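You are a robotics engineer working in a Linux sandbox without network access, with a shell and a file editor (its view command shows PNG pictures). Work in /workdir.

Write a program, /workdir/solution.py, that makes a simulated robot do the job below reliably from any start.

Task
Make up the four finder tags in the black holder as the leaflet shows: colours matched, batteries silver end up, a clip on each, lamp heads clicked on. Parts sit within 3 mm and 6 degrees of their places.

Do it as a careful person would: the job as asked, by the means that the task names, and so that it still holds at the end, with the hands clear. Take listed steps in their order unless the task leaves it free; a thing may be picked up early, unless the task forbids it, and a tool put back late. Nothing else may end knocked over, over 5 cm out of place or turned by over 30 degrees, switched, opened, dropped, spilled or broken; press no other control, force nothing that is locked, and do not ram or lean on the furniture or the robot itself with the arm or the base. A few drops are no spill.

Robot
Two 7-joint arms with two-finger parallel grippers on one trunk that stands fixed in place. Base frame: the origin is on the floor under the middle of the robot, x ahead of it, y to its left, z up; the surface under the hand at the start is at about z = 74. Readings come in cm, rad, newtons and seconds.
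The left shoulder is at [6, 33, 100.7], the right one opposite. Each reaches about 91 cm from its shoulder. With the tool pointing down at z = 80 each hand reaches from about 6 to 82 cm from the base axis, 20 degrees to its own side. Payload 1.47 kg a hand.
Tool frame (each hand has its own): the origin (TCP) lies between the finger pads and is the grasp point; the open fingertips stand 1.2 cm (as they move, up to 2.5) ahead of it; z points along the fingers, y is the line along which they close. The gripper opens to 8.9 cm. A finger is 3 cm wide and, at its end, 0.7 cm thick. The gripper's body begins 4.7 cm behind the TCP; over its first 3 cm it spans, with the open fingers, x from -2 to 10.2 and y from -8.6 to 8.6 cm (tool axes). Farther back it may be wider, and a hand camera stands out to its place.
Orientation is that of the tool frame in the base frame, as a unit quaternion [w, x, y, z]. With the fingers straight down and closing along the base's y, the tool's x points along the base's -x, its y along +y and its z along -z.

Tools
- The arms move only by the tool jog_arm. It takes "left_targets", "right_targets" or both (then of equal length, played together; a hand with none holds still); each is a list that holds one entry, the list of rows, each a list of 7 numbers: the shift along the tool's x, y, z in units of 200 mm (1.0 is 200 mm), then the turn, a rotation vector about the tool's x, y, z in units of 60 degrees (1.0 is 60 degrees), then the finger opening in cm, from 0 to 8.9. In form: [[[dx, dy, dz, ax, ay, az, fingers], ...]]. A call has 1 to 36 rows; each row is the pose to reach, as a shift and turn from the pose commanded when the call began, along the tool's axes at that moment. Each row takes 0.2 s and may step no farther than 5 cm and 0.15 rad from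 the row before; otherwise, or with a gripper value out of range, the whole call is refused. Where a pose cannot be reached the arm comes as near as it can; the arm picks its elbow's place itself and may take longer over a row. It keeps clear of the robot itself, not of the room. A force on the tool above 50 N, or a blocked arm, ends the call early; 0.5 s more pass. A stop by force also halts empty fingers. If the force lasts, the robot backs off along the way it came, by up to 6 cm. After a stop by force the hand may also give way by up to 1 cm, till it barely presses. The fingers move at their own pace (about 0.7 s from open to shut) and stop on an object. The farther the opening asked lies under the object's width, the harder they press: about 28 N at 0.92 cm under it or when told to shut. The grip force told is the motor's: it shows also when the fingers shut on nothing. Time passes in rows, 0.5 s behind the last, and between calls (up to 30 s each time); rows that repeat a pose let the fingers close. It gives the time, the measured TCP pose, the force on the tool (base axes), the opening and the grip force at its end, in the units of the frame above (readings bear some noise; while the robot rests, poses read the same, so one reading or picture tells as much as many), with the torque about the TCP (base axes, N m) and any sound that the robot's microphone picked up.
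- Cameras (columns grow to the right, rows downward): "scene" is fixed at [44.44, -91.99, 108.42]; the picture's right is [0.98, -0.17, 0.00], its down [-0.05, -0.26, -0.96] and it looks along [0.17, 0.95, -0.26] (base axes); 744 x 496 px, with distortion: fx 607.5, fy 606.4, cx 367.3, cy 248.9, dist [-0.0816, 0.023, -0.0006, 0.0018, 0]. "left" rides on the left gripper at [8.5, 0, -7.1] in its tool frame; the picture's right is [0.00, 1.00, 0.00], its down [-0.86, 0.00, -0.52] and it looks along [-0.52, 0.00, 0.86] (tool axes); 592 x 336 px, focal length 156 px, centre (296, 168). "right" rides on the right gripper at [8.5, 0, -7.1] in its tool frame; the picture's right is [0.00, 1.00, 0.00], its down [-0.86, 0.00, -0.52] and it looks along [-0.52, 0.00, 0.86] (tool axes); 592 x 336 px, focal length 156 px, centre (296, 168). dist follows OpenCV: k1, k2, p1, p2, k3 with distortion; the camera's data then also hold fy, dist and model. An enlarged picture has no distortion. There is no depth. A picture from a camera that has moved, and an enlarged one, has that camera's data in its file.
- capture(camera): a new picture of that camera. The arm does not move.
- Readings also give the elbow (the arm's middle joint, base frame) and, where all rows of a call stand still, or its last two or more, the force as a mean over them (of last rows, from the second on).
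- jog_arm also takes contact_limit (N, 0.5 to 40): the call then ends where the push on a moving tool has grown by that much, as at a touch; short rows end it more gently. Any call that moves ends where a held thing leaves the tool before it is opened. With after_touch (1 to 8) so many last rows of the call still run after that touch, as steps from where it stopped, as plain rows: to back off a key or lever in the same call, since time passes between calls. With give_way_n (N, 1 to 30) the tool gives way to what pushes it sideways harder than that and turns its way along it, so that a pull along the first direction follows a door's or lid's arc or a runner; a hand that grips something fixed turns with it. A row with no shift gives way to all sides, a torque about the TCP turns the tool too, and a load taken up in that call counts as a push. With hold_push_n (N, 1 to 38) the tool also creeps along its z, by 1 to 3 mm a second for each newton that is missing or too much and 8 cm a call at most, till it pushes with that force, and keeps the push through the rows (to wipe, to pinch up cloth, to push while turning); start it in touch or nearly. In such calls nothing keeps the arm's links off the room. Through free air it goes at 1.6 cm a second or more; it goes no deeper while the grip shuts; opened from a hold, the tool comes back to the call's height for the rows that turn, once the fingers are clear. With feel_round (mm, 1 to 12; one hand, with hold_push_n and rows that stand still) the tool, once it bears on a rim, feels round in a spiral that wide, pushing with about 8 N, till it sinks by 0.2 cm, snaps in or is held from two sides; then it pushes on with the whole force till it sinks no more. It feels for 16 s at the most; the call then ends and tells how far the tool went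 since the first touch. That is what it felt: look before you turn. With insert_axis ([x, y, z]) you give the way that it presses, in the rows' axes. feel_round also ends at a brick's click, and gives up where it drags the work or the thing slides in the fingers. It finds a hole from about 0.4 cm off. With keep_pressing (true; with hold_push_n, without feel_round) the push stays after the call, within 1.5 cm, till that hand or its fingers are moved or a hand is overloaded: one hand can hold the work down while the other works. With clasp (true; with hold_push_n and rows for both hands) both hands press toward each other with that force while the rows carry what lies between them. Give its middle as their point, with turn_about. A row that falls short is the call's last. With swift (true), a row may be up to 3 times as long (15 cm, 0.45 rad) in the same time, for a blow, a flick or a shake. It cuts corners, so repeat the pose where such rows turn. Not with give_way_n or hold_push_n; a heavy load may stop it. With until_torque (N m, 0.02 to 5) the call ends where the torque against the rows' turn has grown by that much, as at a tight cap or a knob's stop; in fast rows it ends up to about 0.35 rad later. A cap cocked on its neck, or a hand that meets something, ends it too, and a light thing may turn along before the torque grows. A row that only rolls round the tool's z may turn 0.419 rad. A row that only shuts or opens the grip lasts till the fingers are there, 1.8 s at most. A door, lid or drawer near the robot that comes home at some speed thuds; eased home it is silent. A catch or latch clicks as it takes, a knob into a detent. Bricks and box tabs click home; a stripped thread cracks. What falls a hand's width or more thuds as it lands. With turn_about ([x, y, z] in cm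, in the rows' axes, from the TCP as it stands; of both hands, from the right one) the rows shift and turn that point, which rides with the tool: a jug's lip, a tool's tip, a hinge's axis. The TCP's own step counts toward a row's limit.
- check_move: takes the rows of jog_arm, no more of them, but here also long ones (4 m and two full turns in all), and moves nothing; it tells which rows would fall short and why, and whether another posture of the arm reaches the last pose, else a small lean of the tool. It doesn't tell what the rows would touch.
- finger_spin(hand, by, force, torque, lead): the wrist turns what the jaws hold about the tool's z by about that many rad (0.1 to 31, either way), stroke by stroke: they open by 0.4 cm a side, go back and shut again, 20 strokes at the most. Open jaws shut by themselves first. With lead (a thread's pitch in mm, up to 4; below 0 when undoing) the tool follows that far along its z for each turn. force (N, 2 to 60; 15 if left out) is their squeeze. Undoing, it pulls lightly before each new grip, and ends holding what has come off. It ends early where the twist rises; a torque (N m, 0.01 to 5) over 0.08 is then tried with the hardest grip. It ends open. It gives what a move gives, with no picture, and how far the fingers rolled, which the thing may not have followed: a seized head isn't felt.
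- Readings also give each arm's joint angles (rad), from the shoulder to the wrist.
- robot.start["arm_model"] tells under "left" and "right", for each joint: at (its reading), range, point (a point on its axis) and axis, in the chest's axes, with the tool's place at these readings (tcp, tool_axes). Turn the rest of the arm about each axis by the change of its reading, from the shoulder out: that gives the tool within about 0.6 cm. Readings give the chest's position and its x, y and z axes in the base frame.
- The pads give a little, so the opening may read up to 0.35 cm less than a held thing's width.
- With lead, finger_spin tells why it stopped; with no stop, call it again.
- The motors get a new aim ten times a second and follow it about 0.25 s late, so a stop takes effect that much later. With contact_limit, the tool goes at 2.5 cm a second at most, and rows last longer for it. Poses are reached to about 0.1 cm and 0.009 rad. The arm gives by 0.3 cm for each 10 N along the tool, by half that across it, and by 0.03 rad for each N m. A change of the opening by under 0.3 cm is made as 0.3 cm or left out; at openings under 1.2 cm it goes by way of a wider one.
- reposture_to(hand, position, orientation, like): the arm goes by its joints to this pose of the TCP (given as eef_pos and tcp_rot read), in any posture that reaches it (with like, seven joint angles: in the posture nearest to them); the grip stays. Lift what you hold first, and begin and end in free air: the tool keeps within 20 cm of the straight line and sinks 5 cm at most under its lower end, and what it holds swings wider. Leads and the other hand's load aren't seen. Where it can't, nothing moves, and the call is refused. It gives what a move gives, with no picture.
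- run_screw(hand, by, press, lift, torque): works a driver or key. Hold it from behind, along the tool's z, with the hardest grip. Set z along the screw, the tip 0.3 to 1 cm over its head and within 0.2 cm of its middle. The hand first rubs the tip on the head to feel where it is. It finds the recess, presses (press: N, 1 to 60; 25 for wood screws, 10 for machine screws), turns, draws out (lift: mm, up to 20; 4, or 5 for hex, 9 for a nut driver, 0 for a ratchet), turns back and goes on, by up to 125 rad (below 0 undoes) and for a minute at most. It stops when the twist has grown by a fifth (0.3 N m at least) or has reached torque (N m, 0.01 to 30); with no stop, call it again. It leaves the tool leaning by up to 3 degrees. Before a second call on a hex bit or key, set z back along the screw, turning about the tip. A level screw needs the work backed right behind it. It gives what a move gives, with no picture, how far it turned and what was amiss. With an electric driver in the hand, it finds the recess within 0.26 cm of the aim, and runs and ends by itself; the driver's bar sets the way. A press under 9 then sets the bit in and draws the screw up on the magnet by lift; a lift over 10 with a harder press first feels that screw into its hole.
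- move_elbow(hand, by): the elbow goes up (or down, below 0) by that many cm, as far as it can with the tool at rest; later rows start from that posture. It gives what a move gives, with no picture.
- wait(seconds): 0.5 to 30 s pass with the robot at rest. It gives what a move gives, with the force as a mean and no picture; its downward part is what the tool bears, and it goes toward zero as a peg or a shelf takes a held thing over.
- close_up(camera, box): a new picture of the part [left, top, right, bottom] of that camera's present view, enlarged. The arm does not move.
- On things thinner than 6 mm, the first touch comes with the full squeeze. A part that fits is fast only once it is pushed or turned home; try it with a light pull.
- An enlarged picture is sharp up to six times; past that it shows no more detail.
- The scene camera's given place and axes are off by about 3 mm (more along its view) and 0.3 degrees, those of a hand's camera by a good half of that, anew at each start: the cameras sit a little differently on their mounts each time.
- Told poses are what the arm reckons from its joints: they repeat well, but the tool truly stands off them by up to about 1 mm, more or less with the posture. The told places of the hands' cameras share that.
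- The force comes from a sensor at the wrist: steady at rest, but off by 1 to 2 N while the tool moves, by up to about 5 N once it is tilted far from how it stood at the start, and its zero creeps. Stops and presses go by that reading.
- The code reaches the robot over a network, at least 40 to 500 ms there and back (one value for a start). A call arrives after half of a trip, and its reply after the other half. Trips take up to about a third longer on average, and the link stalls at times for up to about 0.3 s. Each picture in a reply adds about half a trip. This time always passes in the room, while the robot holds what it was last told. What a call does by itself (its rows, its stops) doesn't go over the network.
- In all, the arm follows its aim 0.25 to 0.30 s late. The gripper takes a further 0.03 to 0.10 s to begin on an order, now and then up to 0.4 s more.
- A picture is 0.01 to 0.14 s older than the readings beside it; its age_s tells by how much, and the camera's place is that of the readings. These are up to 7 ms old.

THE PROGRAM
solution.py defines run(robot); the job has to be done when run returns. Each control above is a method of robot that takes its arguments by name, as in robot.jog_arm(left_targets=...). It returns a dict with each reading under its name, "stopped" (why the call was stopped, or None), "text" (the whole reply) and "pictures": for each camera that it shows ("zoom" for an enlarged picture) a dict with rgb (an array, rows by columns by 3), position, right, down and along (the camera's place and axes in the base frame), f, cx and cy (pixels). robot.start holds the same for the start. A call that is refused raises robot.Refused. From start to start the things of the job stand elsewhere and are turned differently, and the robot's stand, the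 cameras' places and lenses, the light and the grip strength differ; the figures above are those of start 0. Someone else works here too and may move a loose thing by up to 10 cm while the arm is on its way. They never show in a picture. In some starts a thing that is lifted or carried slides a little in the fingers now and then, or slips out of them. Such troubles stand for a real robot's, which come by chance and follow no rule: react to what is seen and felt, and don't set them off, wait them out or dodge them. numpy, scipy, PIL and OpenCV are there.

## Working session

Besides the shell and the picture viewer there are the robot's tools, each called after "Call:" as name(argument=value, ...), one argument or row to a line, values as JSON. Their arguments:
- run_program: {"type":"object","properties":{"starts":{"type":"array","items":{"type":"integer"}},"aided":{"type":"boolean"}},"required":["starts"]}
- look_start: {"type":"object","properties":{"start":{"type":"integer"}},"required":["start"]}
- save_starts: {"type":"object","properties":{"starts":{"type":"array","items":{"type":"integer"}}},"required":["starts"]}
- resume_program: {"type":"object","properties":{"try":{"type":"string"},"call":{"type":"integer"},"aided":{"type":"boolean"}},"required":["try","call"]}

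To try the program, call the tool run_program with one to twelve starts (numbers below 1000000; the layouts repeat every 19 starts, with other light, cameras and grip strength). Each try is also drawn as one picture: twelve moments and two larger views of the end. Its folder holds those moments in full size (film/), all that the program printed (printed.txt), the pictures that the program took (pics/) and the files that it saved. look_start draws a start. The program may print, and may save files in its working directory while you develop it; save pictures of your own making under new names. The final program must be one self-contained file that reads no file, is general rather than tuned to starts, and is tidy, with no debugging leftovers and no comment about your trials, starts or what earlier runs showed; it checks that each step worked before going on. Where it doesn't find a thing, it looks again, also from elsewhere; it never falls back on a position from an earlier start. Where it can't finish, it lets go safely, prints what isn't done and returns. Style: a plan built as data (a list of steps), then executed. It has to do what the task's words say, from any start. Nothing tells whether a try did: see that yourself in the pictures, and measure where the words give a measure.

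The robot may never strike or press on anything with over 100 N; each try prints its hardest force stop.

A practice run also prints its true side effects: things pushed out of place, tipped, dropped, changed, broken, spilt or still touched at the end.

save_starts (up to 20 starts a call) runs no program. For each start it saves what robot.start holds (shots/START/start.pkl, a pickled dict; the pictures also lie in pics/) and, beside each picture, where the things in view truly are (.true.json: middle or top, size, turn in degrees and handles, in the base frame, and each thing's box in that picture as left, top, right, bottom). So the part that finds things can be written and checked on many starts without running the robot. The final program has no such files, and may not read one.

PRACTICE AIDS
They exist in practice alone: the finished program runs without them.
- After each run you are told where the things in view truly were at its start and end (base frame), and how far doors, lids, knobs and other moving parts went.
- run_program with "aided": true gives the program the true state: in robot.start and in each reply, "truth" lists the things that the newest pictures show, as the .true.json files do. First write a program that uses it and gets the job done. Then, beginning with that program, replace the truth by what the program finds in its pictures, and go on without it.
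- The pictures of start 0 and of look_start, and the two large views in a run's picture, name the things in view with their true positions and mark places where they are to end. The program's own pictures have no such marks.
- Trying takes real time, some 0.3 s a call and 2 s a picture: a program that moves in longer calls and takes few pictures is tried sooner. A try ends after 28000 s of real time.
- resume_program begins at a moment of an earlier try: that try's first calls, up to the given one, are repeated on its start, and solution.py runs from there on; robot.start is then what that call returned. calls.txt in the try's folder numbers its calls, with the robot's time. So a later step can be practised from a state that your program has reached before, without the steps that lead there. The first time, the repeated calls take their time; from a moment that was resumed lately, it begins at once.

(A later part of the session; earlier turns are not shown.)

```bash
cd /workdir && cat src/d_vision.py
```

```text
# ---------------------------------------------------------------- pictures

PAINTS = ("table", "grey", "dark", "wood") + COLOURS
HUES = {"wood": (0.14, -0.15), "red": (0.82, 0.05), "yellow": (0.11, -0.9), "green": (-0.62, -0.33),
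        "blue": (-0.4, 0.6)}
LOOKALIKES = {"grey": {"dark": 0.5}, "dark": {"grey": 0.3}, "silver": {"grey": 1, "dark": 0.6, "table": -0.2}}
USUAL_TINT = np.array([0.03, -0.11])
Fit = namedtuple("Fit", "at support count")


def log_colours(rgb, blur):
    """Red over green, blue over green and brightness, all as logarithms."""
    logs = np.log(cv2.GaussianBlur(rgb.astype(np.float32), (0, 0), blur) + 8)
    return logs[..., 0] - logs[..., 1], logs[..., 2] - logs[..., 1], logs.mean(axis=2)


def paint_values(paint, other):
    """What each paint in a picture says for this one, allowing for shade, sheen and mirroring."""
    values = {"table": -1, paint: 1, **LOOKALIKES.get(paint, {})}
    return np.array([values.get(name, other) for name in PAINTS], np.float32)


def disc(radius, cell):
    return cv2.getStructuringElement(cv2.MORPH_ELLIPSE, (2 * int(round(radius / cell)) + 1,) * 2)


def in_the_way(eye, middle, radius, things):
    """The things that may hide something from an eye."""
    distance = np.linalg.norm(middle - eye)
    line = (middle - eye) / distance
    offsets = [thing.middle - eye for thing in things]
    return [thing for thing, offset in zip(things, offsets)
            if np.linalg.norm(offset - np.clip(offset @ line, 0, distance) * line) < radius + thing.shape.radius]


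def unhidden(eye, points, things):
    distance = np.linalg.norm(points - eye, axis=1)
    rays = (points - eye) / distance[:, None]
    seen = np.ones(len(points), bool)
    for thing in things:
        seen &= thing.shape.hit(apply(inverse(thing.at), eye), rays @ thing.at[:3, :3]) > distance - 0.15
    return seen


class View:
    """A picture from a hand's camera, with the poses of the camera and the tool."""

    def __init__(self, picture, mount, opening, tint):
        axes = np.column_stack([picture[name] for name in ("right", "down", "along")])
        self.tool = pose(picture["position"], Rotation.from_matrix(axes).as_matrix()) @ inverse(MOUNT)
        self.camera = self.tool @ mount
        self.eye = self.camera[:3, 3]
        self.rgb, self.focal = picture["rgb"], picture["f"]
        self.centre = np.array([picture["cx"], picture["cy"]]) - 0.5
        self.size = np.array(self.rgb.shape[1::-1])
        self.opening, self.tint = opening, tint
        self.hand = Thing("hand", hand_shape(round(opening, 1)), at=self.tool)
        self.layers = {}

    def project(self, points):
        local = (np.asarray(points) - self.eye) @ self.camera[:3, :3]
        depth = np.maximum(local[..., 2:], 0.3)
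        return local[..., :2] / depth * self.focal + self.centre, depth[..., 0]

    def shows(self, pixels, border=3):
        return np.all((pixels > border) & (pixels < self.size - 1 - border), axis=-1)

    def scale(self, point):
        """Pixels to the cm at a point."""
        return self.focal / float(self.project(point)[1])

    def cover(self, thing, grow=0):
        """The pixels that a thing covers."""
        mask = np.zeros(self.rgb.shape[:2], np.uint8)
        for solid in thing.shape.solids:
            pixels, depth = self.project(apply(thing.at, solid.corners()))
            if depth.min() > 0.3:
                cv2.fillConvexPoly(mask, cv2.convexHull(np.round(pixels).astype(np.int32)), 1)
        return cv2.dilate(mask, np.ones((2 * grow + 1,) * 2, np.uint8)) > 0

    def blind(self):
        return self.cover(self.hand, grow=2)

    def tint_at(self, points):
        """The commonest bright colour at these points of the table."""
        pixels = self.project(points)[0]
        x, y = pixels[self.shows(pixels)].astype(int).T
        red, blue, level = (layer[y, x] for layer in log_colours(self.rgb, 2.0))
        colours = np.column_stack([red, blue])[level > np.log(80)]
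        tint = np.median(colours, axis=0) if len(colours) else USUAL_TINT
        for radius in (0.1, 0.06, 0.04):
            near = colours[np.linalg.norm(colours - tint, axis=1) < radius]
            tint = np.median(near, axis=0) if len(near) else tint
        return tint

    def paints(self):
        """The paint of each pixel, as an index into PAINTS."""
        red, blue, level = log_colours(self.rgb, 0.6 + self.focal / 700)
        red, blue = red - self.tint[0], blue - self.tint[1]
        bare = level[(np.hypot(red, blue) < 0.04) & (level > np.log(70))]
        shade = level - (np.percentile(bare, 70) if len(bare) > 2000 else np.log(150))
        paints = np.where(blue - 0.4 * red > 0.045, PAINTS.index("grey"), PAINTS.index("table"))
        paints[shade < np.where(paints == PAINTS.index("grey"), -0.55, -0.9)] = PAINTS.index("dark")
        best = np.zeros_like(red)
        for name, hue in HUES.items():
            strength = np.hypot(*hue)
            along = (red * hue[0] + blue * hue[1]) / strength
            match = along / (np.hypot(red, blue) + 1e-6)
            found = (along > 0.5 * strength) & (match > 0.85) & (match > best)
            if name == "wood":
                found &= shade > -1.1
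            paints[found], best[found] = PAINTS.index(name), match[found]
        return paints.astype(np.uint8)

    def evidence(self, paint, known=()):
        """For each pixel: 1 where it has this paint, -1 on the bare table, near 0 on other things."""
        image = paint_values(paint, -0.25)[self.paints]
        for thing in known:
            own = [paint_values(thing.paint(name), 0).argmax() for name, _ in thing.shape.probes]
            if np.any(paint_values(paint, 0)[own] > 0):
                grow = int(0.1 * min(self.scale(thing.middle), 100)) + 1
                image[self.cover(thing, grow) & np.isin(self.paints, own)] = -0.1
        image[self.blind] = 0
        return image

    def plan(self, image, corner, cell, counts):
        """An image laid onto a level grid that begins at a corner; rows run along y."""
        lens = np.array([[self.focal, 0, self.centre[0]], [0, self.focal, self.centre[1]], [0, 0, 1]])
        matrix = lens @ self.camera[:3, :3].T @ np.column_stack([cell * EX, cell * EY, corner - self.eye])
        return cv2.warpPerspective(image, matrix, tuple(map(int, counts[:2])),
                                   flags=cv2.INTER_LINEAR | cv2.WARP_INVERSE_MAP)

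    def layer(self, level):
        """Brightness and colour, blurred for edges of a given coarseness, and the grain of their slopes."""
        if level not in self.layers:
            r, g, b = cv2.split(cv2.GaussianBlur(self.rgb.astype(np.float32), (0, 0), 0.7 * 2 ** level))
            layer = np.dstack([(r + g + b) / 3, 1.2 * (r - g), 1.2 * (b - (r + g) / 2)])
            step = 2 ** level
            grain = np.median(np.linalg.norm(layer[::4, step:] - layer[::4, :-step], axis=2))
            self.layers[level] = layer, grain
        return self.layers[level]

    def edges_near(self, pixels, normals, doubt):
        """Offsets along the normals at which edges lie, and how clear each one is (0 to 1)."""
        level = int(np.clip(np.log2(doubt / 2.5), 0, 2))
        layer, grain = self.layer(level)
        step = 0.5 * 2 ** level
        count = int(2.5 * doubt / step) + 5
        offsets = np.arange(-count, count + 1) * step
        profile = 0
        for aside in (-3, 0, 3):
            spots = pixels[:, None] + offsets[:, None] * normals[:, None] \
                + aside * step * (normals[:, ::-1] * (1, -1))[:, None]
            profile = profile + cv2.remap(layer, spots.astype(np.float32), None, cv2.INTER_CUBIC,
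                                          borderMode=cv2.BORDER_REPLICATE) / 3
        slope = np.linalg.norm(profile[:, 2:] - profile[:, :-2], axis=2)
        a, b, c = slope[:, :-2], slope[:, 1:-1], slope[:, 2:]
        clear = np.clip((b - 1.5 * grain) / (3 * grain + 4), 0, 1) * ((b > a) & (b >= c))
        return offsets[2:-2] + np.clip(0.5 * (a - c) / np.minimum(a - 2 * b + c, -1e-6), -1, 1) * step, clear


# ---------------------------------------------------------------- fitting a shape to edges

def edge_equations(view, shape, at, base, pivot, hiders, doubt):
    """How the shape's edges move in a picture with its pose, and where edges lie near them."""
    placed = base @ at
    points, directions = shape.edges(apply(inverse(placed), view.eye))
    points, directions = apply(placed, points), directions @ placed[:3, :3].T
    pixels, depth = view.project(points)
    seen = view.shows(pixels) & unhidden(view.eye, points, hiders)
    if seen.sum() < 4:
        return None
    points, directions, pixels, depth = points[seen], directions[seen], pixels[seen], depth[seen]
    along = view.project(points + 0.01 * directions)[0] - pixels
    normals = unit(along[:, ::-1] * (1, -1))
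    outward = np.sum(normals * (pixels - view.centre), axis=1) / view.focal
    slope = np.column_stack([normals, -outward]) * (view.focal / depth)[:, None]
    pull = slope @ view.camera[:3, :3].T @ base[:3, :3]
    jacobian = np.hstack([pull, np.cross(apply(inverse(base), points) - pivot, pull)])
    share = np.minimum(np.linalg.norm(along, axis=1) * 100 * shape.spacing / 4, 1)
    return (jacobian, slope[:, :2], share) + view.edges_near(pixels, normals, doubt)


def fit(shapes, views, start, spread, reach, others, held=False, pivot=None):
    """Move a shape (one for each view) from start till its edges lie on those in the pictures.

    The pose is in the tool's frame if held.  spread is how far it is expected to be off start,
    along and about that frame's axes; reach is how far edges are looked for at first.
    The hand and the others may hide it; with others None nothing does.
    """
    bases = [view.tool if held else np.eye(4) for view in views]
    middle = apply(start, shapes[0].middle)
    pivot = middle if pivot is None else pivot
    hiders = [[] if others is None else
              in_the_way(view.eye, apply(base, middle), shapes[0].radius + reach, others) + [view.hand]
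              for view, base in zip(views, bases)]
    scales = [view.scale(apply(base, middle)) for view, base in zip(views, bases)]
    slack = 0.04 if len(views) > 1 and not held else 1e-4
    prior = 1 / np.r_[spread, np.full(2 * len(views), slack)] ** 2
    state, at, support, count = np.zeros(len(prior)), start, 0.0, 0.0
    rounds = int(np.log(max(reach * max(scales) / 1.2, 1)) / np.log(1.6)) + 3
    for k in range(rounds):
        blocks = []
        for i, view in enumerate(views):
            doubt = max(reach * scales[i] / 1.6 ** k, 1.2)
            found = edge_equations(view, shapes[i], at, bases[i], pivot + state[:3], hiders[i], doubt)
            if found:
                jacobian = np.zeros((len(found[0]), len(state)))
                jacobian[:, :6], jacobian[:, 6 + 2 * i:8 + 2 * i] = found[:2]
                blocks.append((jacobian, doubt) + found[2:])
        if not blocks:
            return Fit(start, 0.0, 0.0)
        linear = np.r_[state[:6], np.zeros(len(state) - 6)]
        for _ in range(4):
            normal, right, support, count = np.diag(prior), -prior * linear, 0.0, 0.0
            for jacobian, doubt, share, offsets, clear in blocks:
                misses = offsets - (jacobian @ (state - linear))[:, None]
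                votes = clear * np.exp(-0.5 * (misses / doubt) ** 2)
                best = np.arange(len(votes)), votes.argmax(axis=1)
                weight = share * votes[best] / (1 + (misses[best] / (0.6 * doubt)) ** 2) / doubt ** 2
                normal = normal + jacobian.T @ (jacobian * weight[:, None])
                right = right + jacobian.T @ (weight * offsets[best])
                support, count = support + share @ votes[best], count + share.sum()
            state = linear + np.linalg.solve(normal, right)
        at = shifted(turned_about(start, pivot, state[3:6]), state[:3])
    return Fit(at, support / count, count)


# ---------------------------------------------------------------- searching for a thing

ON_TABLE = (1, 1, 0.08, 0.02, 0.02, 0.5)
ANYHOW = (1, 1, 0.6, 0.4, 0.4, 0.5)
IN_FINGERS = (0.12, 0.05, 0.12, 0.03, 0.05, 0.04)
SLID = (0.4, 0.05, 0.4, 0.06, 0.2, 0.06)
CLEAR_FIT, FAIR_FIT = 0.75, 0.55


def paint_volume(views, paint, known, corner, cell, counts, ground):
    """The mean evidence for a paint over the views, on a grid (z, y, x); only the table's top counts."""
    total, weight = np.zeros((2, *counts[::-1]), np.float32)
    for view in views:
        image = np.dstack([view.evidence(paint, known), ~view.blind]).astype(np.float32)
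        for k in range(counts[2]):
            evidence, seen = cv2.split(view.plan(image, corner + k * cell * EZ, cell, counts))
            total[k] += evidence
            weight[k] += seen
    if ground:
        grid = corner[:2] + cell * np.dstack(np.meshgrid(np.arange(counts[0]), np.arange(counts[1])))
        total[:, ~ground.top[ground.cells(grid)]] = -0.25
    return total / np.maximum(weight, min(len(views), 1.4))


def candidates(thing, views, rests, low, high, cell, known, peaks=1, ground=None):
    """Poses at which the thing's paints fit best: rests, shifted by anything from low to high."""
    shape = thing.shape
    groups = [(thing.paint(name), points, False) for name, points in shape.probes] \
        + [(thing.paint(name), points, True) for name, points in shape.margins]
    cells = [np.round(np.array([apply(rest, points) for rest in rests]) / cell).astype(int) for _, points, _ in groups]
    first = np.min([c.min(axis=(0, 1)) for c in cells], axis=0)
    last = np.max([c.max(axis=(0, 1)) for c in cells], axis=0)
    span = np.round((high - low) / cell).astype(int) + 1
    volumes = {paint: paint_volume(views, paint, known, low + first * cell, cell, span + last - first, ground)
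               for paint in {group[0] for group in groups}}
    inner, outer = (sum(len(points) for _, points, flag in groups if flag == margin) for margin in (False, True))
    windows = [np.lib.stride_tricks.sliding_window_view(
        np.maximum(volumes[paint], 0) * (-0.7 / outer) if margin else volumes[paint] / inner, span[::-1])
        for paint, _, margin in groups]
    found = []
    for i, rest in enumerate(rests):
        scores = sum(window[tuple((c[i] - first).T[::-1])].sum(axis=0) for window, c in zip(windows, cells))
        for _ in range(peaks):
            z, y, x = np.unravel_index(scores.argmax(), scores.shape)
            if scores[z, y, x] < 0.05:
                break
            found.append((float(scores[z, y, x]), shifted(rest, low + cell * np.array([x, y, z]))))
            clear = int(2.5 / cell)
            scores[:, max(y - clear, 0):y + clear, max(x - clear, 0):x + clear] = -1
    return sorted(found, key=lambda item: -item[0])


def agreement(thing, at, views, known):
    """How well the paints in the pictures fit the thing at a pose (up to 1), and at how many points.

    Pale parts mirror the table, so its paint speaks for them where the table itself can't show.
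    """
    inside, outside = [], [0.0]
    itself = Thing(thing.name, thing.shape, at=at)
    for view in views:
        far = itself.middle + 25 * unit(itself.middle - view.eye)
        hiders = in_the_way(view.eye, far, thing.shape.radius + 3, known) + [view.hand]
        for groups, values in ((thing.shape.probes, inside), (thing.shape.margins, outside)):
            for name, points in groups:
                points = apply(at, points)
                pixels = view.project(points)[0]
                seen = view.shows(pixels) & unhidden(view.eye, points, hiders)
                x, y = np.round(pixels[seen]).astype(int).T
                paints, beyond = view.paints[y, x], points[seen] + 25 * unit(points[seen] - view.eye)
                said = paint_values(thing.paint(name), 0)[paints]
                if values is outside:
                    said = said[unhidden(view.eye, beyond, [itself] + hiders)] == 1
                elif name in ("grey", "silver"):
                    said[(paints == PAINTS.index("table")) & ~unhidden(view.eye, beyond, hiders)] = 0.7
                values += list(said)
    return (np.sum(inside) / (len(inside) + 4) - 0.7 * np.mean(outside)), len(inside)


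def shape_gap(shape, a, b):
    """Distance and angle between two poses of a shape, given its symmetry."""
    turned = angle_between(a[:3, 2], b[:3, 2]) if shape in ROUND else gap(a, b)[1]
    return np.linalg.norm(apply(a, shape.middle) - apply(b, shape.middle)), turned


def same_pose(shape, a, b, distance, angle):
    return bool(np.all(np.less(shape_gap(shape, a, b), (distance, angle))))


def judge(thing, views, start, spread, reach, known):
    """Fit a thing from start; returns the quality of the fit (0 to 1) and the pose."""
    found = fit([thing.shape] * len(views), views, start, spread, reach, known)
    paints = agreement(thing, found.at, views, known)[0]
    thing.last = (found.support, paints, found.count)  #dev
    return float(np.sqrt(found.support * found.count / (found.count + 3) * max(paints, 0))), found.at


def best_fit(thing, views, starts, spread, reach, known):
    """The quality and the pose of the best of the fits from several starts."""
    return max((judge(thing, views, start, spread, reach, known) for start in starts), key=lambda item: item[0])


def find_tail(clip, views, at, known):
    """A clip's ring fits however it is turned, so its tail is sought all round the ring.

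    Returns the quality and the pose of the fit, and whether the tail is plain to see.
    """
    sides = [np.eye(4)] if clip.tag else [np.eye(4), pose(RING_HEIGHT * EZ, turn(EX * np.pi))]
    starts = [at @ side @ pose(rotation=turn(EZ * angle * DEG)) for side in sides for angle in range(0, 360, 12)]
    fits = [fit([TAIL_ALONE] * len(views), views, start, (0.03,) * 3 + (0.06,) * 3, 0.15, known,
                pivot=apply(at, RING_HEIGHT / 2 * EZ)) for start in starts]
    evidence = np.array([found.count * (found.support - 0.45) for found in fits])
    best = evidence.argmax() if evidence.max() > max(evidence[0], 0) + 6 else 0
    note("  tail", best, evidence[0], evidence.max())  #dev
    quality, at = judge(clip, views, fits[best].at if best else at, (0.1,) * 3 + (0.03, 0.03, 0.2), 0.15, known)
    return quality, at, evidence[best] > 14


def fit_closely(thing, view, spread, known):
    """A fit to a hair.  Rims that lie close together mislead a single fit, so it starts from all round."""
    steps = np.arange(-2, 3) * 0.11
    fits = [fit([thing.shape], [view], shifted(thing.at, shift), spread, 0.07, known)
            for shift in lattice(steps, steps, [0]) if np.linalg.norm(shift) < 0.3]
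    return max(fits, key=lambda found: found.support - 0.25 * shape_gap(thing.shape, found.at, thing.at)[0])


def slides(shape, view, held, count=36):
    """The poses that a held part may have slid to between the pads, as far as blurred edges tell."""
    pivot, steps = apply(held, RING_HEIGHT / 2 * EZ if shape is CLIP else shape.middle), np.arange(-11, 12) * 0.1
    layer, grain = view.layer(2)
    slopes = np.stack(np.gradient(layer, axis=(1, 0)), axis=2) * 4
    poses, scores = [], []
    for spin, swing in itertools.product(np.arange(-30, 31, 15) if shape is CLIP else [0], range(-28, 29, 4)):
        at = turned_about(held @ pose(rotation=turn(EZ * spin * DEG)), pivot, EY * swing * DEG)
        placed = view.tool @ at
        points, directions = (column[::2] for column in shape.edges(apply(inverse(placed), view.eye)))
        points, directions = apply(placed, points), directions @ placed[:3, :3].T
        along = view.project(points + 0.01 * directions)[0] - view.project(points)[0]
        share = np.linalg.norm(along, axis=1) * unhidden(view.eye, points, [view.hand])
        shifts = lattice(steps, [0], steps)
        pixels = view.project(points + (shifts @ view.tool[:3, :3].T)[:, None])[0]
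        x, y = np.moveaxis(np.clip(pixels + 0.5, 0, view.size - 1).astype(int), 2, 0)
        across = np.einsum("spkc,pk->spc", slopes[y, x], unit(along[:, ::-1] * (1, -1)))
        clear = np.clip(np.linalg.norm(across, axis=2) / (3 * grain + 6), 0, 1)
        scores += list(clear @ share / (share.sum() + 1e-6) - 0.04 * np.linalg.norm(shifts, axis=1) - 0.001 * abs(swing))
        poses += [(at, shift) for shift in shifts]
    found = []
    for k in np.argsort(scores)[::-1][:1000]:
        at = shifted(*poses[k])
        if len(found) < count and not any(same_pose(shape, at, other, 0.25, 7 * DEG) for other in found):
            found.append(at)
    return found


def fit_held(shape, view, held, known, thorough):
    """Fit a part in the fingers; if thorough, also where it may have slid to."""
    def merit(found):
        return found.support - np.dot(shape_gap(shape, found.at, held), (0.05, 0.1))

    best = fit([shape], [view], held, IN_FINGERS, 0.2, known, held=True)
    if thorough or best.support < 0.5:
        slid = max((fit([shape], [view], start, SLID, 0.2, known, held=True) for start in slides(shape, view, held)),
                   key=merit)
        best = slid if merit(slid) > best.support + 0.04 else best
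    return best


def search(thing, views, rests, low, high, cell, spread, known, tries=6):
    """The quality and the pose of a thing's best fit in a region."""
    best, tried = (0.0, None), []
    for score, at in candidates(thing, views, rests, np.array(low), np.array(high), cell, known):
        if len(tried) == tries or score < 0.4 * best[0]:
            break
        if not any(same_pose(thing.shape, at, other, 1.0, 1.0 / thing.shape.radius) for other in tried):
            tried.append(at)
            result = judge(thing, views, at, spread, cell, known)
            if DEV.get("verbose"): note("     try", score, result[0], np.array(thing.last), result[1])  #dev
            best = max(best, result, key=lambda item: item[0])
    return best


def all_rests(shape, table, step):
    return [shifted(at, table * EZ) for rest in RESTS[shape] for at in headings(shape, rest, step)]


def all_leanings(shape, table):
    """Poses in every orientation, with the lowest point on the table."""
    heights = np.linspace(-1, 1, 92)[1:-1]
    downs = [np.sqrt(1 - z * z) * heading(2.4 * k) + z * EZ for k, z in enumerate(heights)]
    if shape is not CLIP:
        downs = [(-np.sin(angle), 0, np.cos(angle)) for angle in np.arange(0, 181, 15) * DEG]
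    return [shifted(at, table * EZ) for down in downs for at in headings(shape, resting(shape, down), 20 * DEG)]


def pin_down(thing, views, spot, table, known, radius=1.8):
    """The quality and pose of a part near a spot, however it lies."""
    low, high = np.r_[spot[:2] - radius, 0], np.r_[spot[:2] + radius, 0]
    views = [view for view in views if view.shows(view.project(np.r_[spot[:2], table + 1.5])[0], -10)]
    if not views:
        return 0.0, None
    best = search(thing, views, all_rests(thing.shape, table, 15 * DEG), low, high, 0.2, ON_TABLE, known, tries=4)
    if best[0] < CLEAR_FIT:
        quality, at = search(thing, views, all_leanings(thing.shape, table), low, high + 2.7 * EZ, 0.3, ANYHOW, known)
        best = max(best, (quality - 0.03, at), key=lambda item: item[0])
    return best


def spots_of(thing, views, low, high, level, ground, known):
    """Places in a region where a part may lie on a level, the likeliest first."""
    spots = []
    for _, at in candidates(thing, views, all_rests(thing.shape, level, 30 * DEG),
                            np.r_[low[:2], 0], np.r_[high[:2], 0], 0.35, known, peaks=12, ground=ground):
        spot = apply(at, thing.shape.middle)
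        if all(np.linalg.norm((spot - other)[:2]) > 2.2 for other in spots):
            spots.append(spot)
    return spots
```

```bash
cd /workdir && cat src/e_arm.py src/f_planner.py
```

```text
# ---------------------------------------------------------------- the arms

class Trouble(Exception):
    """A step did not go as planned."""


class FellShort(Trouble):
    """An arm did not reach a pose from the posture that it was in."""


class OutOfReach(Trouble):
    """No arm gets to a place."""


class Chain:
    """An arm's joints, to foresee its posture at a tool pose."""

    def __init__(self, start, side):
        model = start["arm_model"][side]
        chest = pose(start["chest position"], np.transpose(start["chest axes"]))
        self.zero = np.array(model["at"])
        self.points = apply(chest, model["point"])
        self.axes = unit(np.array(model["axis"]) @ chest[:3, :3].T)
        self.tool = chest @ pose(model["tcp"], Rotation.from_matrix(np.transpose(model["tool_axes"])).as_matrix())

    def forward(self, joints):
        """Tool poses, and points and axes of the joints, for rows of joint angles."""
        moved = np.tile(np.eye(4), (len(joints), 1, 1))
        points, axes = [], []
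        for point, axis, angles in zip(self.points, self.axes, (joints - self.zero).T):
            points.append(moved[:, :3, :3] @ point + moved[:, :3, 3])
            axes.append(moved[:, :3, :3] @ axis)
            moved[:, :3, :3] = moved[:, :3, :3] @ Rotation.from_rotvec(np.outer(angles, axis)).as_matrix()
            moved[:, :3, 3] = points[-1] - moved[:, :3, :3] @ point
        return moved @ self.tool, np.stack(points, axis=1), np.stack(axes, axis=1)

    def solve(self, targets):
        """Elbow-up joint angles for tool poses, and how awkward each posture is (inf: out of reach)."""
        wrists = targets[:, :3, 3] - 24 * targets[:, :3, 2] - self.points[0]
        joints = np.tile([0, 0.3, 0, 1.8, 0, 1.3, 0], (len(targets), 1))
        joints[:, 0] = np.arctan2(wrists[:, 1], wrists[:, 0]) * np.sign(self.axes[0, 2])
        freedom = np.array([1, 1, 0.15, 1, 1, 1, 1])
        for k in range(24):
            tools, points, axes = self.forward(joints)
            turns = turn_vector(targets[:, :3, :3] @ tools[:, :3, :3].transpose(0, 2, 1))
            if k < 2:
                joints[:, 6] += np.sum(turns * axes[:, 6], axis=1)
                continue
            error = np.hstack([(targets[:, :3, 3] - tools[:, :3, 3]) / 30, turns])
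            rates = np.concatenate([np.cross(axes, tools[:, None, :3, 3] - points) / 30, axes], axis=2)
            rates = rates * freedom[:, None]
            normal = rates.transpose(0, 2, 1) @ rates + 2e-3 * np.eye(6)
            steps = (rates @ np.linalg.solve(normal, error[..., None]))[..., 0] * freedom
            joints += steps / np.maximum(np.abs(steps).max(axis=1, keepdims=True) / 0.3, 1)
        joints[:, 6] = (joints[:, 6] + np.pi) % (2 * np.pi) - np.pi
        margins = np.column_stack([joints[:, 3] - 0.75, 2.95 - joints[:, 3], 2.75 - np.abs(joints[:, 6]),
                                   joints[:, 5] - 0.15, 2.9 - joints[:, 5], 2.2 - np.abs(joints[:, 4])])
        cost = np.sum(np.clip(1 - margins / 0.4, 0, None) ** 2, axis=1) + 0.05 * joints[:, 6] ** 2
        reached = (np.linalg.norm(error, axis=1) < 0.01) & (margins.min(axis=1) > -0.12)
        return joints, np.where(reached, cost + 6 * (margins.min(axis=1) < 0), np.inf)


class Arm:
    """One arm with its gripper and camera."""

    def __init__(self, robot, side):
        self.robot, self.side = robot, side
        self.outward = EY if side == "left" else -EY
        self.chain = Chain(robot.start, side)
        self.width = WIDEST
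        self.mount, self.calibrated = MOUNT, False
        self.tint = USUAL_TINT
        self.offset, self.snapped = np.zeros(3), False
        self.read(robot.start)
        self.first_view = View(robot.start["pictures"][side], MOUNT, self.opening, self.tint)
        self.agree_with(self.first_view, 1.0)

    def read(self, reply, sent=None):
        """Take in the readings.  Rows count from the commanded pose, which the tool misses by a hair."""
        reading = {key[len(self.side) + 1:]: value for key, value in reply.items() if key.startswith(self.side)}
        turned = Rotation.from_quat(np.roll(reading["tcp_rot"], -1)).as_matrix()
        self.tool = pose(self.offset + reading["eef_pos"], turned)
        self.aim = self.tool
        if sent is not None and not reply["stopped"] and gap(sent, self.tool)[0] < 0.2:
            self.aim = between(sent, self.tool, 0.3)
        self.joints = np.array(reading["joint angles"])
        self.opening = reading["opening"]
        self.force = np.array(reading.get("mean force", reading["contact_force"]))
        self.stopped = reply["stopped"]
        self.snapped |= "snap" in reply["text"]

    def agree_with(self, view, share):
        """The readings and the camera's data place the tool a little apart; the camera's place counts."""
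        shift = share * (view.tool - self.tool)[:3, 3]
        self.offset, self.tool, self.aim = self.offset + shift, shifted(self.tool, shift), shifted(self.aim, shift)

    def rows(self, poses):
        steps = [inverse(self.aim) @ target for target in poses]
        return [[[*map(float, step[:3, 3] / 20), *map(float, turn_vector(step[:3, :3]) / (60 * DEG)),
                  float(self.width)] for step in steps]]

    def follow(self, poses, **options):
        """Play poses as rows; returns why the arm stopped early, or None."""
        while poses:
            count = next((k for k, target in enumerate(poses[:36]) if gap(self.tool, target)[1] > 2.4), 36)
            sent, poses = poses[:count], poses[count:]
            self.read(self.robot.jog_arm(**{self.side + "_targets": self.rows(sent)}, **options), sent[-1])
            if self.stopped or (poses and gap(self.tool, sent[-1])[0] > 1):
                return self.stopped or "it fell short"
        return None

    def line(self, waypoints, pace):
        return self.line_from(self.aim, waypoints, pace)

    @staticmethod
    def line_from(start, waypoints, pace):
        """Poses from start through waypoints, at most pace cm apart."""
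        stops = [start, *waypoints]
        gaps = np.array([gap(a, b) for a, b in zip(stops, stops[1:])])
        ends = np.cumsum(np.maximum(gaps[:, 0] / pace, gaps[:, 1] / min(0.11, pace / 10)) + 1e-6)
        poses = []
        for way in np.linspace(0, ends[-1], int(ends[-1]) + 2)[1:]:
            k = min(np.searchsorted(ends, way), len(ends) - 1)
            begun = ends[k - 1] if k else 0
            poses.append(between(stops[k], stops[k + 1], (way - begun) / (ends[k] - begun)))
        return poses

    def go(self, *waypoints, pace=3.0, loosely=False):
        """Move through waypoints in free air; loosely means that it may end short of the last."""
        stopped = self.follow(self.line(waypoints, pace) + [waypoints[-1]])
        distance, angle = gap(self.tool, waypoints[-1])
        if self.stopped:
            raise Trouble(f"the {self.side} arm was stopped: {stopped}")
        if not loosely and (distance > 0.4 or angle > 2 * DEG):
            raise FellShort(f"the {self.side} arm fell short")

    def nudge(self, shift, pace=0.4, **options):
        return self.follow(self.line([shifted(self.aim, shift)], pace), **options)

    def align(self, target, axis):
        """Go to a pose, and creep till the tool is within a hair of it across an axis."""
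        self.go(target, pace=0.4)
        for hair in (0.03, 0.04, 0.05, 0.06, 0.07):
            error = np.cross(np.cross(axis, (target - self.tool)[:3, 3]), axis)
            if np.linalg.norm(error) < hair:
                return
            self.nudge(error)

    def set_fingers(self, width):
        self.width = float(np.clip(width, 0, WIDEST))
        self.follow([self.aim] * 2)

    def reposture(self, target):
        joints = self.chain.solve(target[None])[0][0]
        told = shifted(target, -self.offset)
        self.read(self.robot.reposture_to(
            hand=self.side, position=told[:3, 3].tolist(), like=joints.tolist(),
            orientation=np.roll(Rotation.from_matrix(told[:3, :3]).as_quat(), 1).tolist()))

    def view(self, points=None):
        """A picture: the whole view, or one enlarged as far as it still holds the points."""
        if points is None:
            picture = self.robot.capture(camera=self.side)["pictures"][self.side]
        else:
            wide = self.first_view
            pixels = wide.project(apply(wide.camera @ inverse(self.tool @ self.mount), points))[0]
            low, high = np.clip(pixels.min(axis=0), 0, wide.size), np.clip(pixels.max(axis=0), 0, wide.size)
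            half = wide.size / 2 * np.clip(np.max((high - low) / wide.size), 1 / 6, 0.9)
            middle = np.clip((low + high) / 2, half, wide.size - half)
            box = np.r_[middle - half, middle + half].tolist()
            picture = self.robot.close_up(camera=self.side, box=box)["pictures"]["zoom"]
        view = View(picture, self.mount, self.opening, self.tint)
        self.agree_with(view, 0.6)
        keep(view, picture, self)  #dev
        return view

    def calibrate(self):
        """Find how the camera truly sits on the hand, from where it sees the fingertips."""
        views = []
        for width, sides in ((WIDEST, [(-1,), (1,)]), (2.4, [(-1, 1)])):
            self.set_fingers(width)
            for both in sides:
                tips = lattice([-2, 2], np.outer(both, width / 2 + np.array([-0.5, 1.3])).ravel(),
                               tip_reach(width) + np.array([-1.6, 0.4]))
                views.append(self.view(apply(self.tool, tips)))
        found = fit([finger_marks(view.opening) for view in views], views, np.eye(4),
                    (0.2,) * 3 + (0.003,) * 3, 0.2, None, held=True, pivot=MOUNT[:3, 3])
        note("calibrate", self.side, found.at[:3, 3], turn_vector(found.at[:3, :3]), found.support)  #dev
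        if found.support > 0.5:
            self.mount, self.calibrated = inverse(found.at) @ self.mount, True


# ---------------------------------------------------------------- room to move

CELL = 0.1
ROOMS = (0.1, 0.22, 0.4, 0.7)
ROOM_COSTS = np.array([np.inf, 3.0, 1.2, 0.3, 0.0])


class Ground:
    """The table as seen from above: where it is bare, and how high other people's things may stand."""

    def __init__(self, holder):
        self.level = holder.at[2, 3]
        self.corner = holder.at[:3, 3] - (45, 55, 0)
        self.counts, self.charted = (800, 1200), False
        self.top, self.bare = np.zeros((2, *self.counts[::-1]), bool)
        self.clutter = np.zeros(self.counts[::-1], np.float32)

    def cells(self, points):
        index = np.round((points[..., :2] - self.corner[:2]) / CELL).astype(np.int32)
        return np.clip(index[..., 1], 0, self.counts[1] - 1), np.clip(index[..., 0], 0, self.counts[0] - 1)

    def raster(self, things):
        heights = np.zeros_like(self.clutter)
        for thing in things:
            points = thing.points
            np.maximum.at(heights, self.cells(points), points[:, 2] - self.level)
        return heights

    def room(self, things):
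        """For each cell, how far it is from these things and from all that is not bare table."""
        free = self.bare & (self.raster(things) == 0)
        return cv2.distanceTransform(free.astype(np.uint8), cv2.DIST_L2, 5) * CELL

    def chart(self, views, things):
        """Pale clutter may slope up as the leaflet does; any other is taken as a tall box too."""
        seen, bare, pale = (np.zeros_like(self.clutter) for _ in range(3))
        for view in views:
            clear = ~view.blind & ~np.any([view.cover(thing, 1) for thing in things], axis=0)
            for total, image in ((seen, clear), (bare, clear & (view.paints == PAINTS.index("table"))),
                                 (pale, clear & (view.paints == PAINTS.index("grey")))):
                total += view.plan(image.astype(np.float32), self.corner, CELL, self.counts)
        under = cv2.dilate(self.raster(things), disc(0.8, CELL)) > 0
        self.bare = (bare > 0.45 * np.maximum(seen, 1)) | under
        top = cv2.morphologyEx(self.bare.astype(np.uint8), cv2.MORPH_OPEN, disc(1.5, CELL))
        top = cv2.morphologyEx(top, cv2.MORPH_CLOSE, disc(2.0, CELL))
        labels = cv2.connectedComponents(top)[1]
        self.top = top = labels == labels[self.cells(things[0].middle)]
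        self.bare &= top
        boxes = cv2.morphologyEx((~top & (seen > 0.5) & (pale + bare < 0.3 * seen)).astype(np.uint8),
                                 cv2.MORPH_OPEN, disc(1.2, CELL))
        inside = cv2.distanceTransform((~top).astype(np.uint8), cv2.DIST_L2, 5) * CELL
        self.clutter = np.maximum(np.minimum(1.5 * inside, 22), 8.5 * boxes).astype(np.float32)
        self.clutter[:, :np.flatnonzero(top.sum(axis=0) > 200)[0] + 10] = 0
        self.charted = True
        keep_ground(self)  #dev


class Terrain:
    """The heights of all things on the table, widened by several margins."""

    def __init__(self, ground, things):
        self.ground = ground
        heights = ground.raster(things)
        widened = [cv2.dilate(heights, disc(room, CELL)) for room in ROOMS]
        self.layers = [np.where(layer > 0, layer + room, 0.06 + 0.25 * room) for layer, room in zip(widened, ROOMS)]
        self.wide = np.maximum(cv2.dilate(widened[-1], disc(0.8, CELL)), cv2.dilate(ground.clutter, disc(0.5, CELL)))

    def placed(self, tools, points):
        world = points @ tools[:, :3, :3].transpose(0, 2, 1).astype(np.float32) + tools[:, None, :3, 3]
        return self.ground.cells(world), world[..., 2] - self.ground.level

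    def cost(self, tools, points):
        """How cramped it is for points of the tool's frame to come straight down to each tool pose."""
        costs = []
        for k in range(0, len(tools), 100):
            cells, heights = self.placed(tools[k:k + 100], points)
            room = np.sum([np.all(heights > layer[cells], axis=1) for layer in self.layers], axis=0)
            into = np.max(self.ground.clutter[cells] - heights, axis=1)
            costs.append(ROOM_COSTS[room] + np.where(into > 0, 10 + 3 * into, np.clip(into + 1.5, 0, None) ** 2))
        return np.concatenate(costs)

    def lift(self, tools, points, unknown=0):
        """By how much each tool pose must rise to pass well over everything, and over unknown things so high."""
        cells, heights = self.placed(tools, points)
        return np.max(np.maximum(self.wide[cells], unknown) - heights, axis=1) + 1.2


# ---------------------------------------------------------------- grips

Grip = namedtuple("Grip", "part width cost rough", defaults=(False,))
Kind = namedtuple("Kind", "name shape grips mouth overhang play touch")
Move = namedtuple("Move", "cost arm part tool grip slack goals")
Push = namedtuple("Push", "cost arm part tool shift")
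SLACKS = {0.9: 0.0, 0.45: 1.2}
CLIP_LEANS = np.arange(-168, 181, 15)


def grip_at(lean, spin, anchor, across, depth, width):
    """The part's pose in the tool's frame, when its anchor lies between the pads, depth behind the tips.

    At lean 0 the tool points down the part's axis; a positive lean turns the camera toward its top.
    """
    rotation = turn(EZ * spin) @ frame(-EZ, -EX) @ turn(EY * lean)
    return inverse(pose(anchor - rotation @ (across, 0, tip_reach(width) - depth), rotation))


def bite(part, width, line):
    """How much of a contact line lies well on the pads."""
    points = apply(part, np.linspace(*line, 41))
    behind = tip_reach(width) - points[:, 2]
    on_pads = (np.abs(points[:, 0]) < PAD_HALF_WIDTH - 0.12) & (behind > 0.25) & (behind < PAD_LENGTH)
    return on_pads.mean() * np.linalg.norm(line[1] - line[0])


def lean_cost(lean):
    """Aiming is surest where the camera looks nearly down the part's axis."""
    return float(np.clip(abs(lean - 45 * DEG) / (45 * DEG) - 0.4, 0, 1.5) ** 2)


def round_grips(width, ends, heights, depths, least, enough):
    grips = []
    for lean, height, depth in itertools.product(np.arange(-170, 181, 10) * DEG, heights, depths):
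        part = grip_at(lean, 0, height * EZ, 0, depth, width)
        held = bite(part, width, np.outer(ends, EZ))
        if held >= least:
            grips.append(Grip(part, width, 2 * max(1 - held / enough, 0) + lean_cost(lean)))
    return grips


def ring_grips():
    """A clip's ring has twelve flats: it sits firmly on these, and may roll off a corner."""
    holds = [(lean, across, depth) for lean in CLIP_LEANS
             for across, depth in ((0, 0.6), (0, 0.85), (0.7, 0.7), (-0.7, 0.7), (0, 1.1))]
    holds += [(lean, across, 0.22) for lean in (0, 180) for across in (0, 0.7, -0.7)]
    holds += [(lean, across, 0.6) for lean in CLIP_LEANS if 60 < abs(lean) < 120 for across in (1.05, -1.05)]
    grips = []
    spins = {0: 1.4, 15: 0, -15: 0, 30: 1.6, -30: 1.6, 55: 1.8, -55: 1.8, 90: 1.4}
    for (angle, askew), half in itertools.product(spins.items(), (0, 180)):
        spin = (angle + half) * DEG
        closing = heading(spin + 90 * DEG)
        extent = CLIP.points @ closing
        width, anchor = np.ptp(extent), RING_HEIGHT / 2 * EZ + closing * (extent.max() + extent.min()) / 2
        for lean, across, depth in holds:
            cost = askew + lean_cost(lean * DEG) + abs(depth - 0.85) + abs(across)
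            part = grip_at(lean * DEG, spin, anchor, across, depth, width)
            grips.append(Grip(part, round(width, 2), cost, rough=abs(across) > 1))
    return grips


def pinches(closing, width, faces):
    """Grips on two flat faces of a clip, given by points midway between them, where the rest leaves room."""
    anchor, grips = faces.mean(axis=0), []
    rest = CLIP.points[np.abs((CLIP.points - anchor) @ closing) > width / 2 + 0.02]
    for angle, side in itertools.product(np.arange(0, 360, 15) * DEG, (1, -1)):
        rotation = frame(side * closing)[:, [1, 2, 0]] @ turn(EY * angle)
        (x, _, z), (rest_x, _, rest_z) = ((faces - anchor) @ rotation).T, ((rest - anchor) @ rotation).T
        for across in np.arange(-7, 8) * 0.3:
            on_pads = np.abs(x - across) < PAD_HALF_WIDTH - 0.12
            deepest = rest_z[np.abs(rest_x - across) < PAD_HALF_WIDTH + 0.25].min(initial=z.max()) - 0.15
            for tip in np.arange(deepest, z.min(), -0.35):
                held = np.mean(on_pads & (z < tip - 0.2))
                if held > 0.12:
                    tool = pose(anchor + rotation @ (across, 0, tip - tip_reach(width)), rotation)
                    grips.append(Grip(inverse(tool), width, 5 - 3 * min(held, 0.4), rough=True))
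    return grips


def clip_grips():
    return (ring_grips() + pinches(EZ, RING_HEIGHT, rings(1.11, [RING_HEIGHT / 2], 48))
            + pinches(EY, 0.97, lattice([1.45], [0], np.linspace(-2.3, 0.6, 30))))


def end_grips(length, depth):
    """Grips from end to end, to free a lying part that has no room at its sides."""
    rotation = np.column_stack([-EY, EZ, -EX])
    tools = [pose(length / 2 * EZ - rotation @ (across, 0, tip_reach(length) - depth), rotation)
             for across in (-1.15, -0.6, 0, 0.6, 1.15)]
    return [Grip(inverse(tool), length, 4, rough=True) for tool in tools]


# A part meets the rim of its seat when it is mouth short of where it is let go, and is clear of the
# seat overhang higher up.  It goes in if it is off by no more than play, and is lowered with touch N.
BARRELS = Kind("barrel", BARREL, end_grips(BARREL_TOP, 0.7)
               + round_grips(2.18, (0.1, BARREL_SHOULDER), (2.5, 3.3, 4.0, 4.6), (0.4, 0.8, 1.2), 1.2, 2.0),
               mouth=HOLDER_TOP - HOLE_FLOOR, overhang=0, play=0.15, touch=8)
BATTERIES = Kind("battery", BATTERY, end_grips(BATTERY_TOP, 0.33)
                 + round_grips(1.0, (0, 4.25), (2.2, 3.4, 3.8, 4.2), (0.33, 0.55, 0.8), 0.6, 1.2),
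                 mouth=1.8, overhang=0, play=0.11, touch=4)
CLIPS = Kind("clip", CLIP, clip_grips(), mouth=BARREL_TOP - BARREL_SHOULDER, overhang=1.2, play=0.07, touch=2.5)
HEADS = Kind("lamp head", HEAD, end_grips(HEAD_TOP, 0.7)
             + round_grips(2.55, (0, 3.39), (1.5, 2.0, 2.5, 3.0), (0.2, 0.45, 0.7, 1.0), 1.3, 2.4),
             mouth=BARREL_TOP - BARREL_SHOULDER - RING_HEIGHT, overhang=0.8, play=0.1, touch=4)
KINDS = {kind.shape: kind for kind in (BARRELS, BATTERIES, CLIPS, HEADS)}


def spun(shape, at, step=15):
    """The poses that a part of this shape looks the same in."""
    if shape is CLIP:
        return at[None]
    at = pose(at[:3, 3], frame(at[:3, 2], EZ if abs(at[2, 2]) < 0.9 else EX))
    return np.array([at @ pose(rotation=turn(EZ * angle)) for angle in np.arange(0, 360, step) * DEG])


def slant_cost(tools):
    """Tools are best kept near upright, with the fingers closing level."""
    tilt, roll = np.arccos(np.clip(-tools[:, 2, 2], -1, 1)), np.abs(np.arcsin(np.clip(tools[:, 2, 1], -1, 1)))
    cost = 0.5 * (tilt / (50 * DEG)) ** 3 + (roll / (12 * DEG)) ** 2 + 3 * (tilt > 82 * DEG)
    return np.where((tilt < 97 * DEG) & (roll < 35 * DEG), cost, np.inf)


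def pick_options(part, terrain, arms, breadth):
    """The ways to take a part, as moves that have no goals yet; the cheapest first."""
    grips = KINDS[part.shape].grips
    poses = spun(part.shape, part.at)
    tools = (poses[None] @ np.array([inverse(grip.part) for grip in grips])[:, None]).reshape(-1, 4, 4)
    which = np.repeat(np.arange(len(grips)), len(poses))
    slant = slant_cost(tools)
    costs = slant + np.array([grip.cost for grip in grips])[which]
    widths = np.array([grip.width for grip in grips])[which]
    tips = tools[:, 2, 3] + tools[:, 2, 2] * tip_reach(widths) - 1.6 * np.abs(tools[:, 2, 0])
    usable = np.flatnonzero((slant < 4.5) & (tips > terrain.ground.level + 0.08))
    usable = usable[np.argsort(costs[usable])[:breadth]]
    cramped, slacks = np.full(len(tools), np.inf), np.zeros(len(tools))
    for width, (slack, extra) in itertools.product(set(widths[usable]), SLACKS.items()):
        some = usable[(widths[usable] == width) & (cramped[usable] > extra)]
        if len(some):
            cost = terrain.cost(tools[some], hand_points(round(width + slack, 1))) + extra
            slacks[some] = np.where(cost < cramped[some], slack, slacks[some])
            cramped[some] = np.minimum(cost, cramped[some])
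    usable = usable[np.isfinite(cramped[usable])]
    moves = {}
    for arm, extra in arms.items() if len(usable) else ():
        raised = tools[usable] + pose(5 * EZ) - np.eye(4)
        totals = costs[usable] + cramped[usable] + arm.chain.solve(raised)[1] + extra
        for i, total in sorted(zip(usable, totals), key=lambda item: item[1]):
            if np.isfinite(total):
                moves.setdefault((arm, which[i]), Move(total, arm, part, tools[i], grips[which[i]], slacks[i], None))
    return sorted(moves.values(), key=lambda move: move.cost)


def best_setting(arm, held, width, goals, terrain, inertia=0.0):
    """Cost and index of the goal pose to which an arm brings a part best, held as it is.

    inertia is the cost of turning the tool by a rad from how it stands.
    """
    tools = goals @ inverse(held)
    costs = slant_cost(tools)
    if inertia:
        costs += inertia * np.array([gap(tool, arm.tool)[1] for tool in tools])
    for stage in (lambda some: arm.chain.solve(some + pose(3 * EZ) - np.eye(4))[1],
                  lambda some: terrain.cost(some, hand_points(round(width + 0.8, 1))),
                  lambda some: 0.3 * terrain.cost(some, hand_points(round(width, 1)))):
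        usable = np.isfinite(costs)
        if usable.any():
            costs[usable] += stage(tools[usable])
    return float(costs.min()), int(costs.argmin())


def best_move(options, goals, terrain, limit=np.inf):
    """The cheapest of the options, counting in what it costs to bring the part to one of the goals."""
    best, barred = None, set()
    for move in options:
        if move.cost >= limit:
            break
        key = move.arm, tuple(np.round(move.grip.part[:3, :3], 2).ravel())
        tools = goals @ inverse(move.grip.part)
        if key in barred or move.cost + slant_cost(tools).min() >= limit:
            continue
        cost = move.cost + best_setting(move.arm, move.grip.part, move.grip.width, goals, terrain)[0]
        if cost < limit:
            best, limit = move._replace(cost=cost, goals=goals), cost
        elif not np.isfinite(cost) and not np.isfinite(move.arm.chain.solve(tools)[1] + slant_cost(tools)).any():
            barred.add(key)
    return best


def slideways(part, others, ground):
    """The shifts by which a part can be slid to where there is more room, each with its cost."""
    heights, room, points = ground.raster(others), ground.room(others), part.points
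    lengths = np.arange(0, 8.1, 0.5)
    for way in map(heading, np.arange(0, 360, 15) * DEG):
        swept = points + lengths[:, None, None] * way
        hits = np.sum(heights[ground.cells(swept)] > swept[..., 2] - ground.level + 0.1, axis=1)
        rooms = np.minimum(room[ground.cells(swept)].min(axis=1), 2.2)
        costs = np.where(np.minimum.accumulate(hits <= hits[0]), 2 * (2.2 - rooms) + 0.2 * lengths, np.inf)
        rolling = 6 * np.linalg.norm(np.cross(way, part.at[:3, 2])) if part.shape in ROUND else 0
        if rooms[costs.argmin()] > rooms[0] + 0.6:
            yield lengths[costs.argmin()] * way, costs.min() + rolling


def best_push(part, others, ground, arms):
    """The cheapest way to push a part into the open with the shut fingertips, or None."""
    pushes, level = [], ground.level + 0.25 + tip_reach(0)
    for shift, cost in slideways(part, others, ground):
        way = unit(shift)
        rear = np.min((part.points - part.middle) @ way)
        for quarter, side, space in itertools.product(range(4), (0, 0.35, -0.35, 0.7, -0.7), (0.3, 1.0)):
            half_depth, half_width = (0.72, 1.6) if quarter % 2 else (1.6, 0.72)
            spot = part.middle + (rear - half_depth - space) * way + side * half_width * np.cross(EZ, way)
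            tool = pose(np.r_[spot[:2], level], turn(EZ * quarter * 90 * DEG) @ frame(-EZ, way))
            pushes.append(Push(cost + 2 * abs(side) + 1 / half_width, None, part, tool, shift + space * way))
    if not pushes:
        return None
    before, beside = Terrain(ground, others + [part]), Terrain(ground, others)
    starts = np.array([push.tool for push in pushes])
    costs = np.array([push.cost for push in pushes]) + before.cost(starts, hand_points(0))
    for share in np.linspace(0.2, 1, 5):
        ends = np.array([shifted(push.tool, share * push.shift) for push in pushes])
        costs += 0.4 * beside.cost(ends, hand_points(0))
    totals = np.array([costs + extra + np.maximum(arm.chain.solve(starts + pose(5 * EZ) - np.eye(4))[1],
                                                  arm.chain.solve(ends)[1]) for arm, extra in arms.items()])
    side, best = np.unravel_index(totals.argmin(), totals.shape)
    return pushes[best]._replace(cost=totals.min(), arm=list(arms)[side]) if np.isfinite(totals.min()) else None
```

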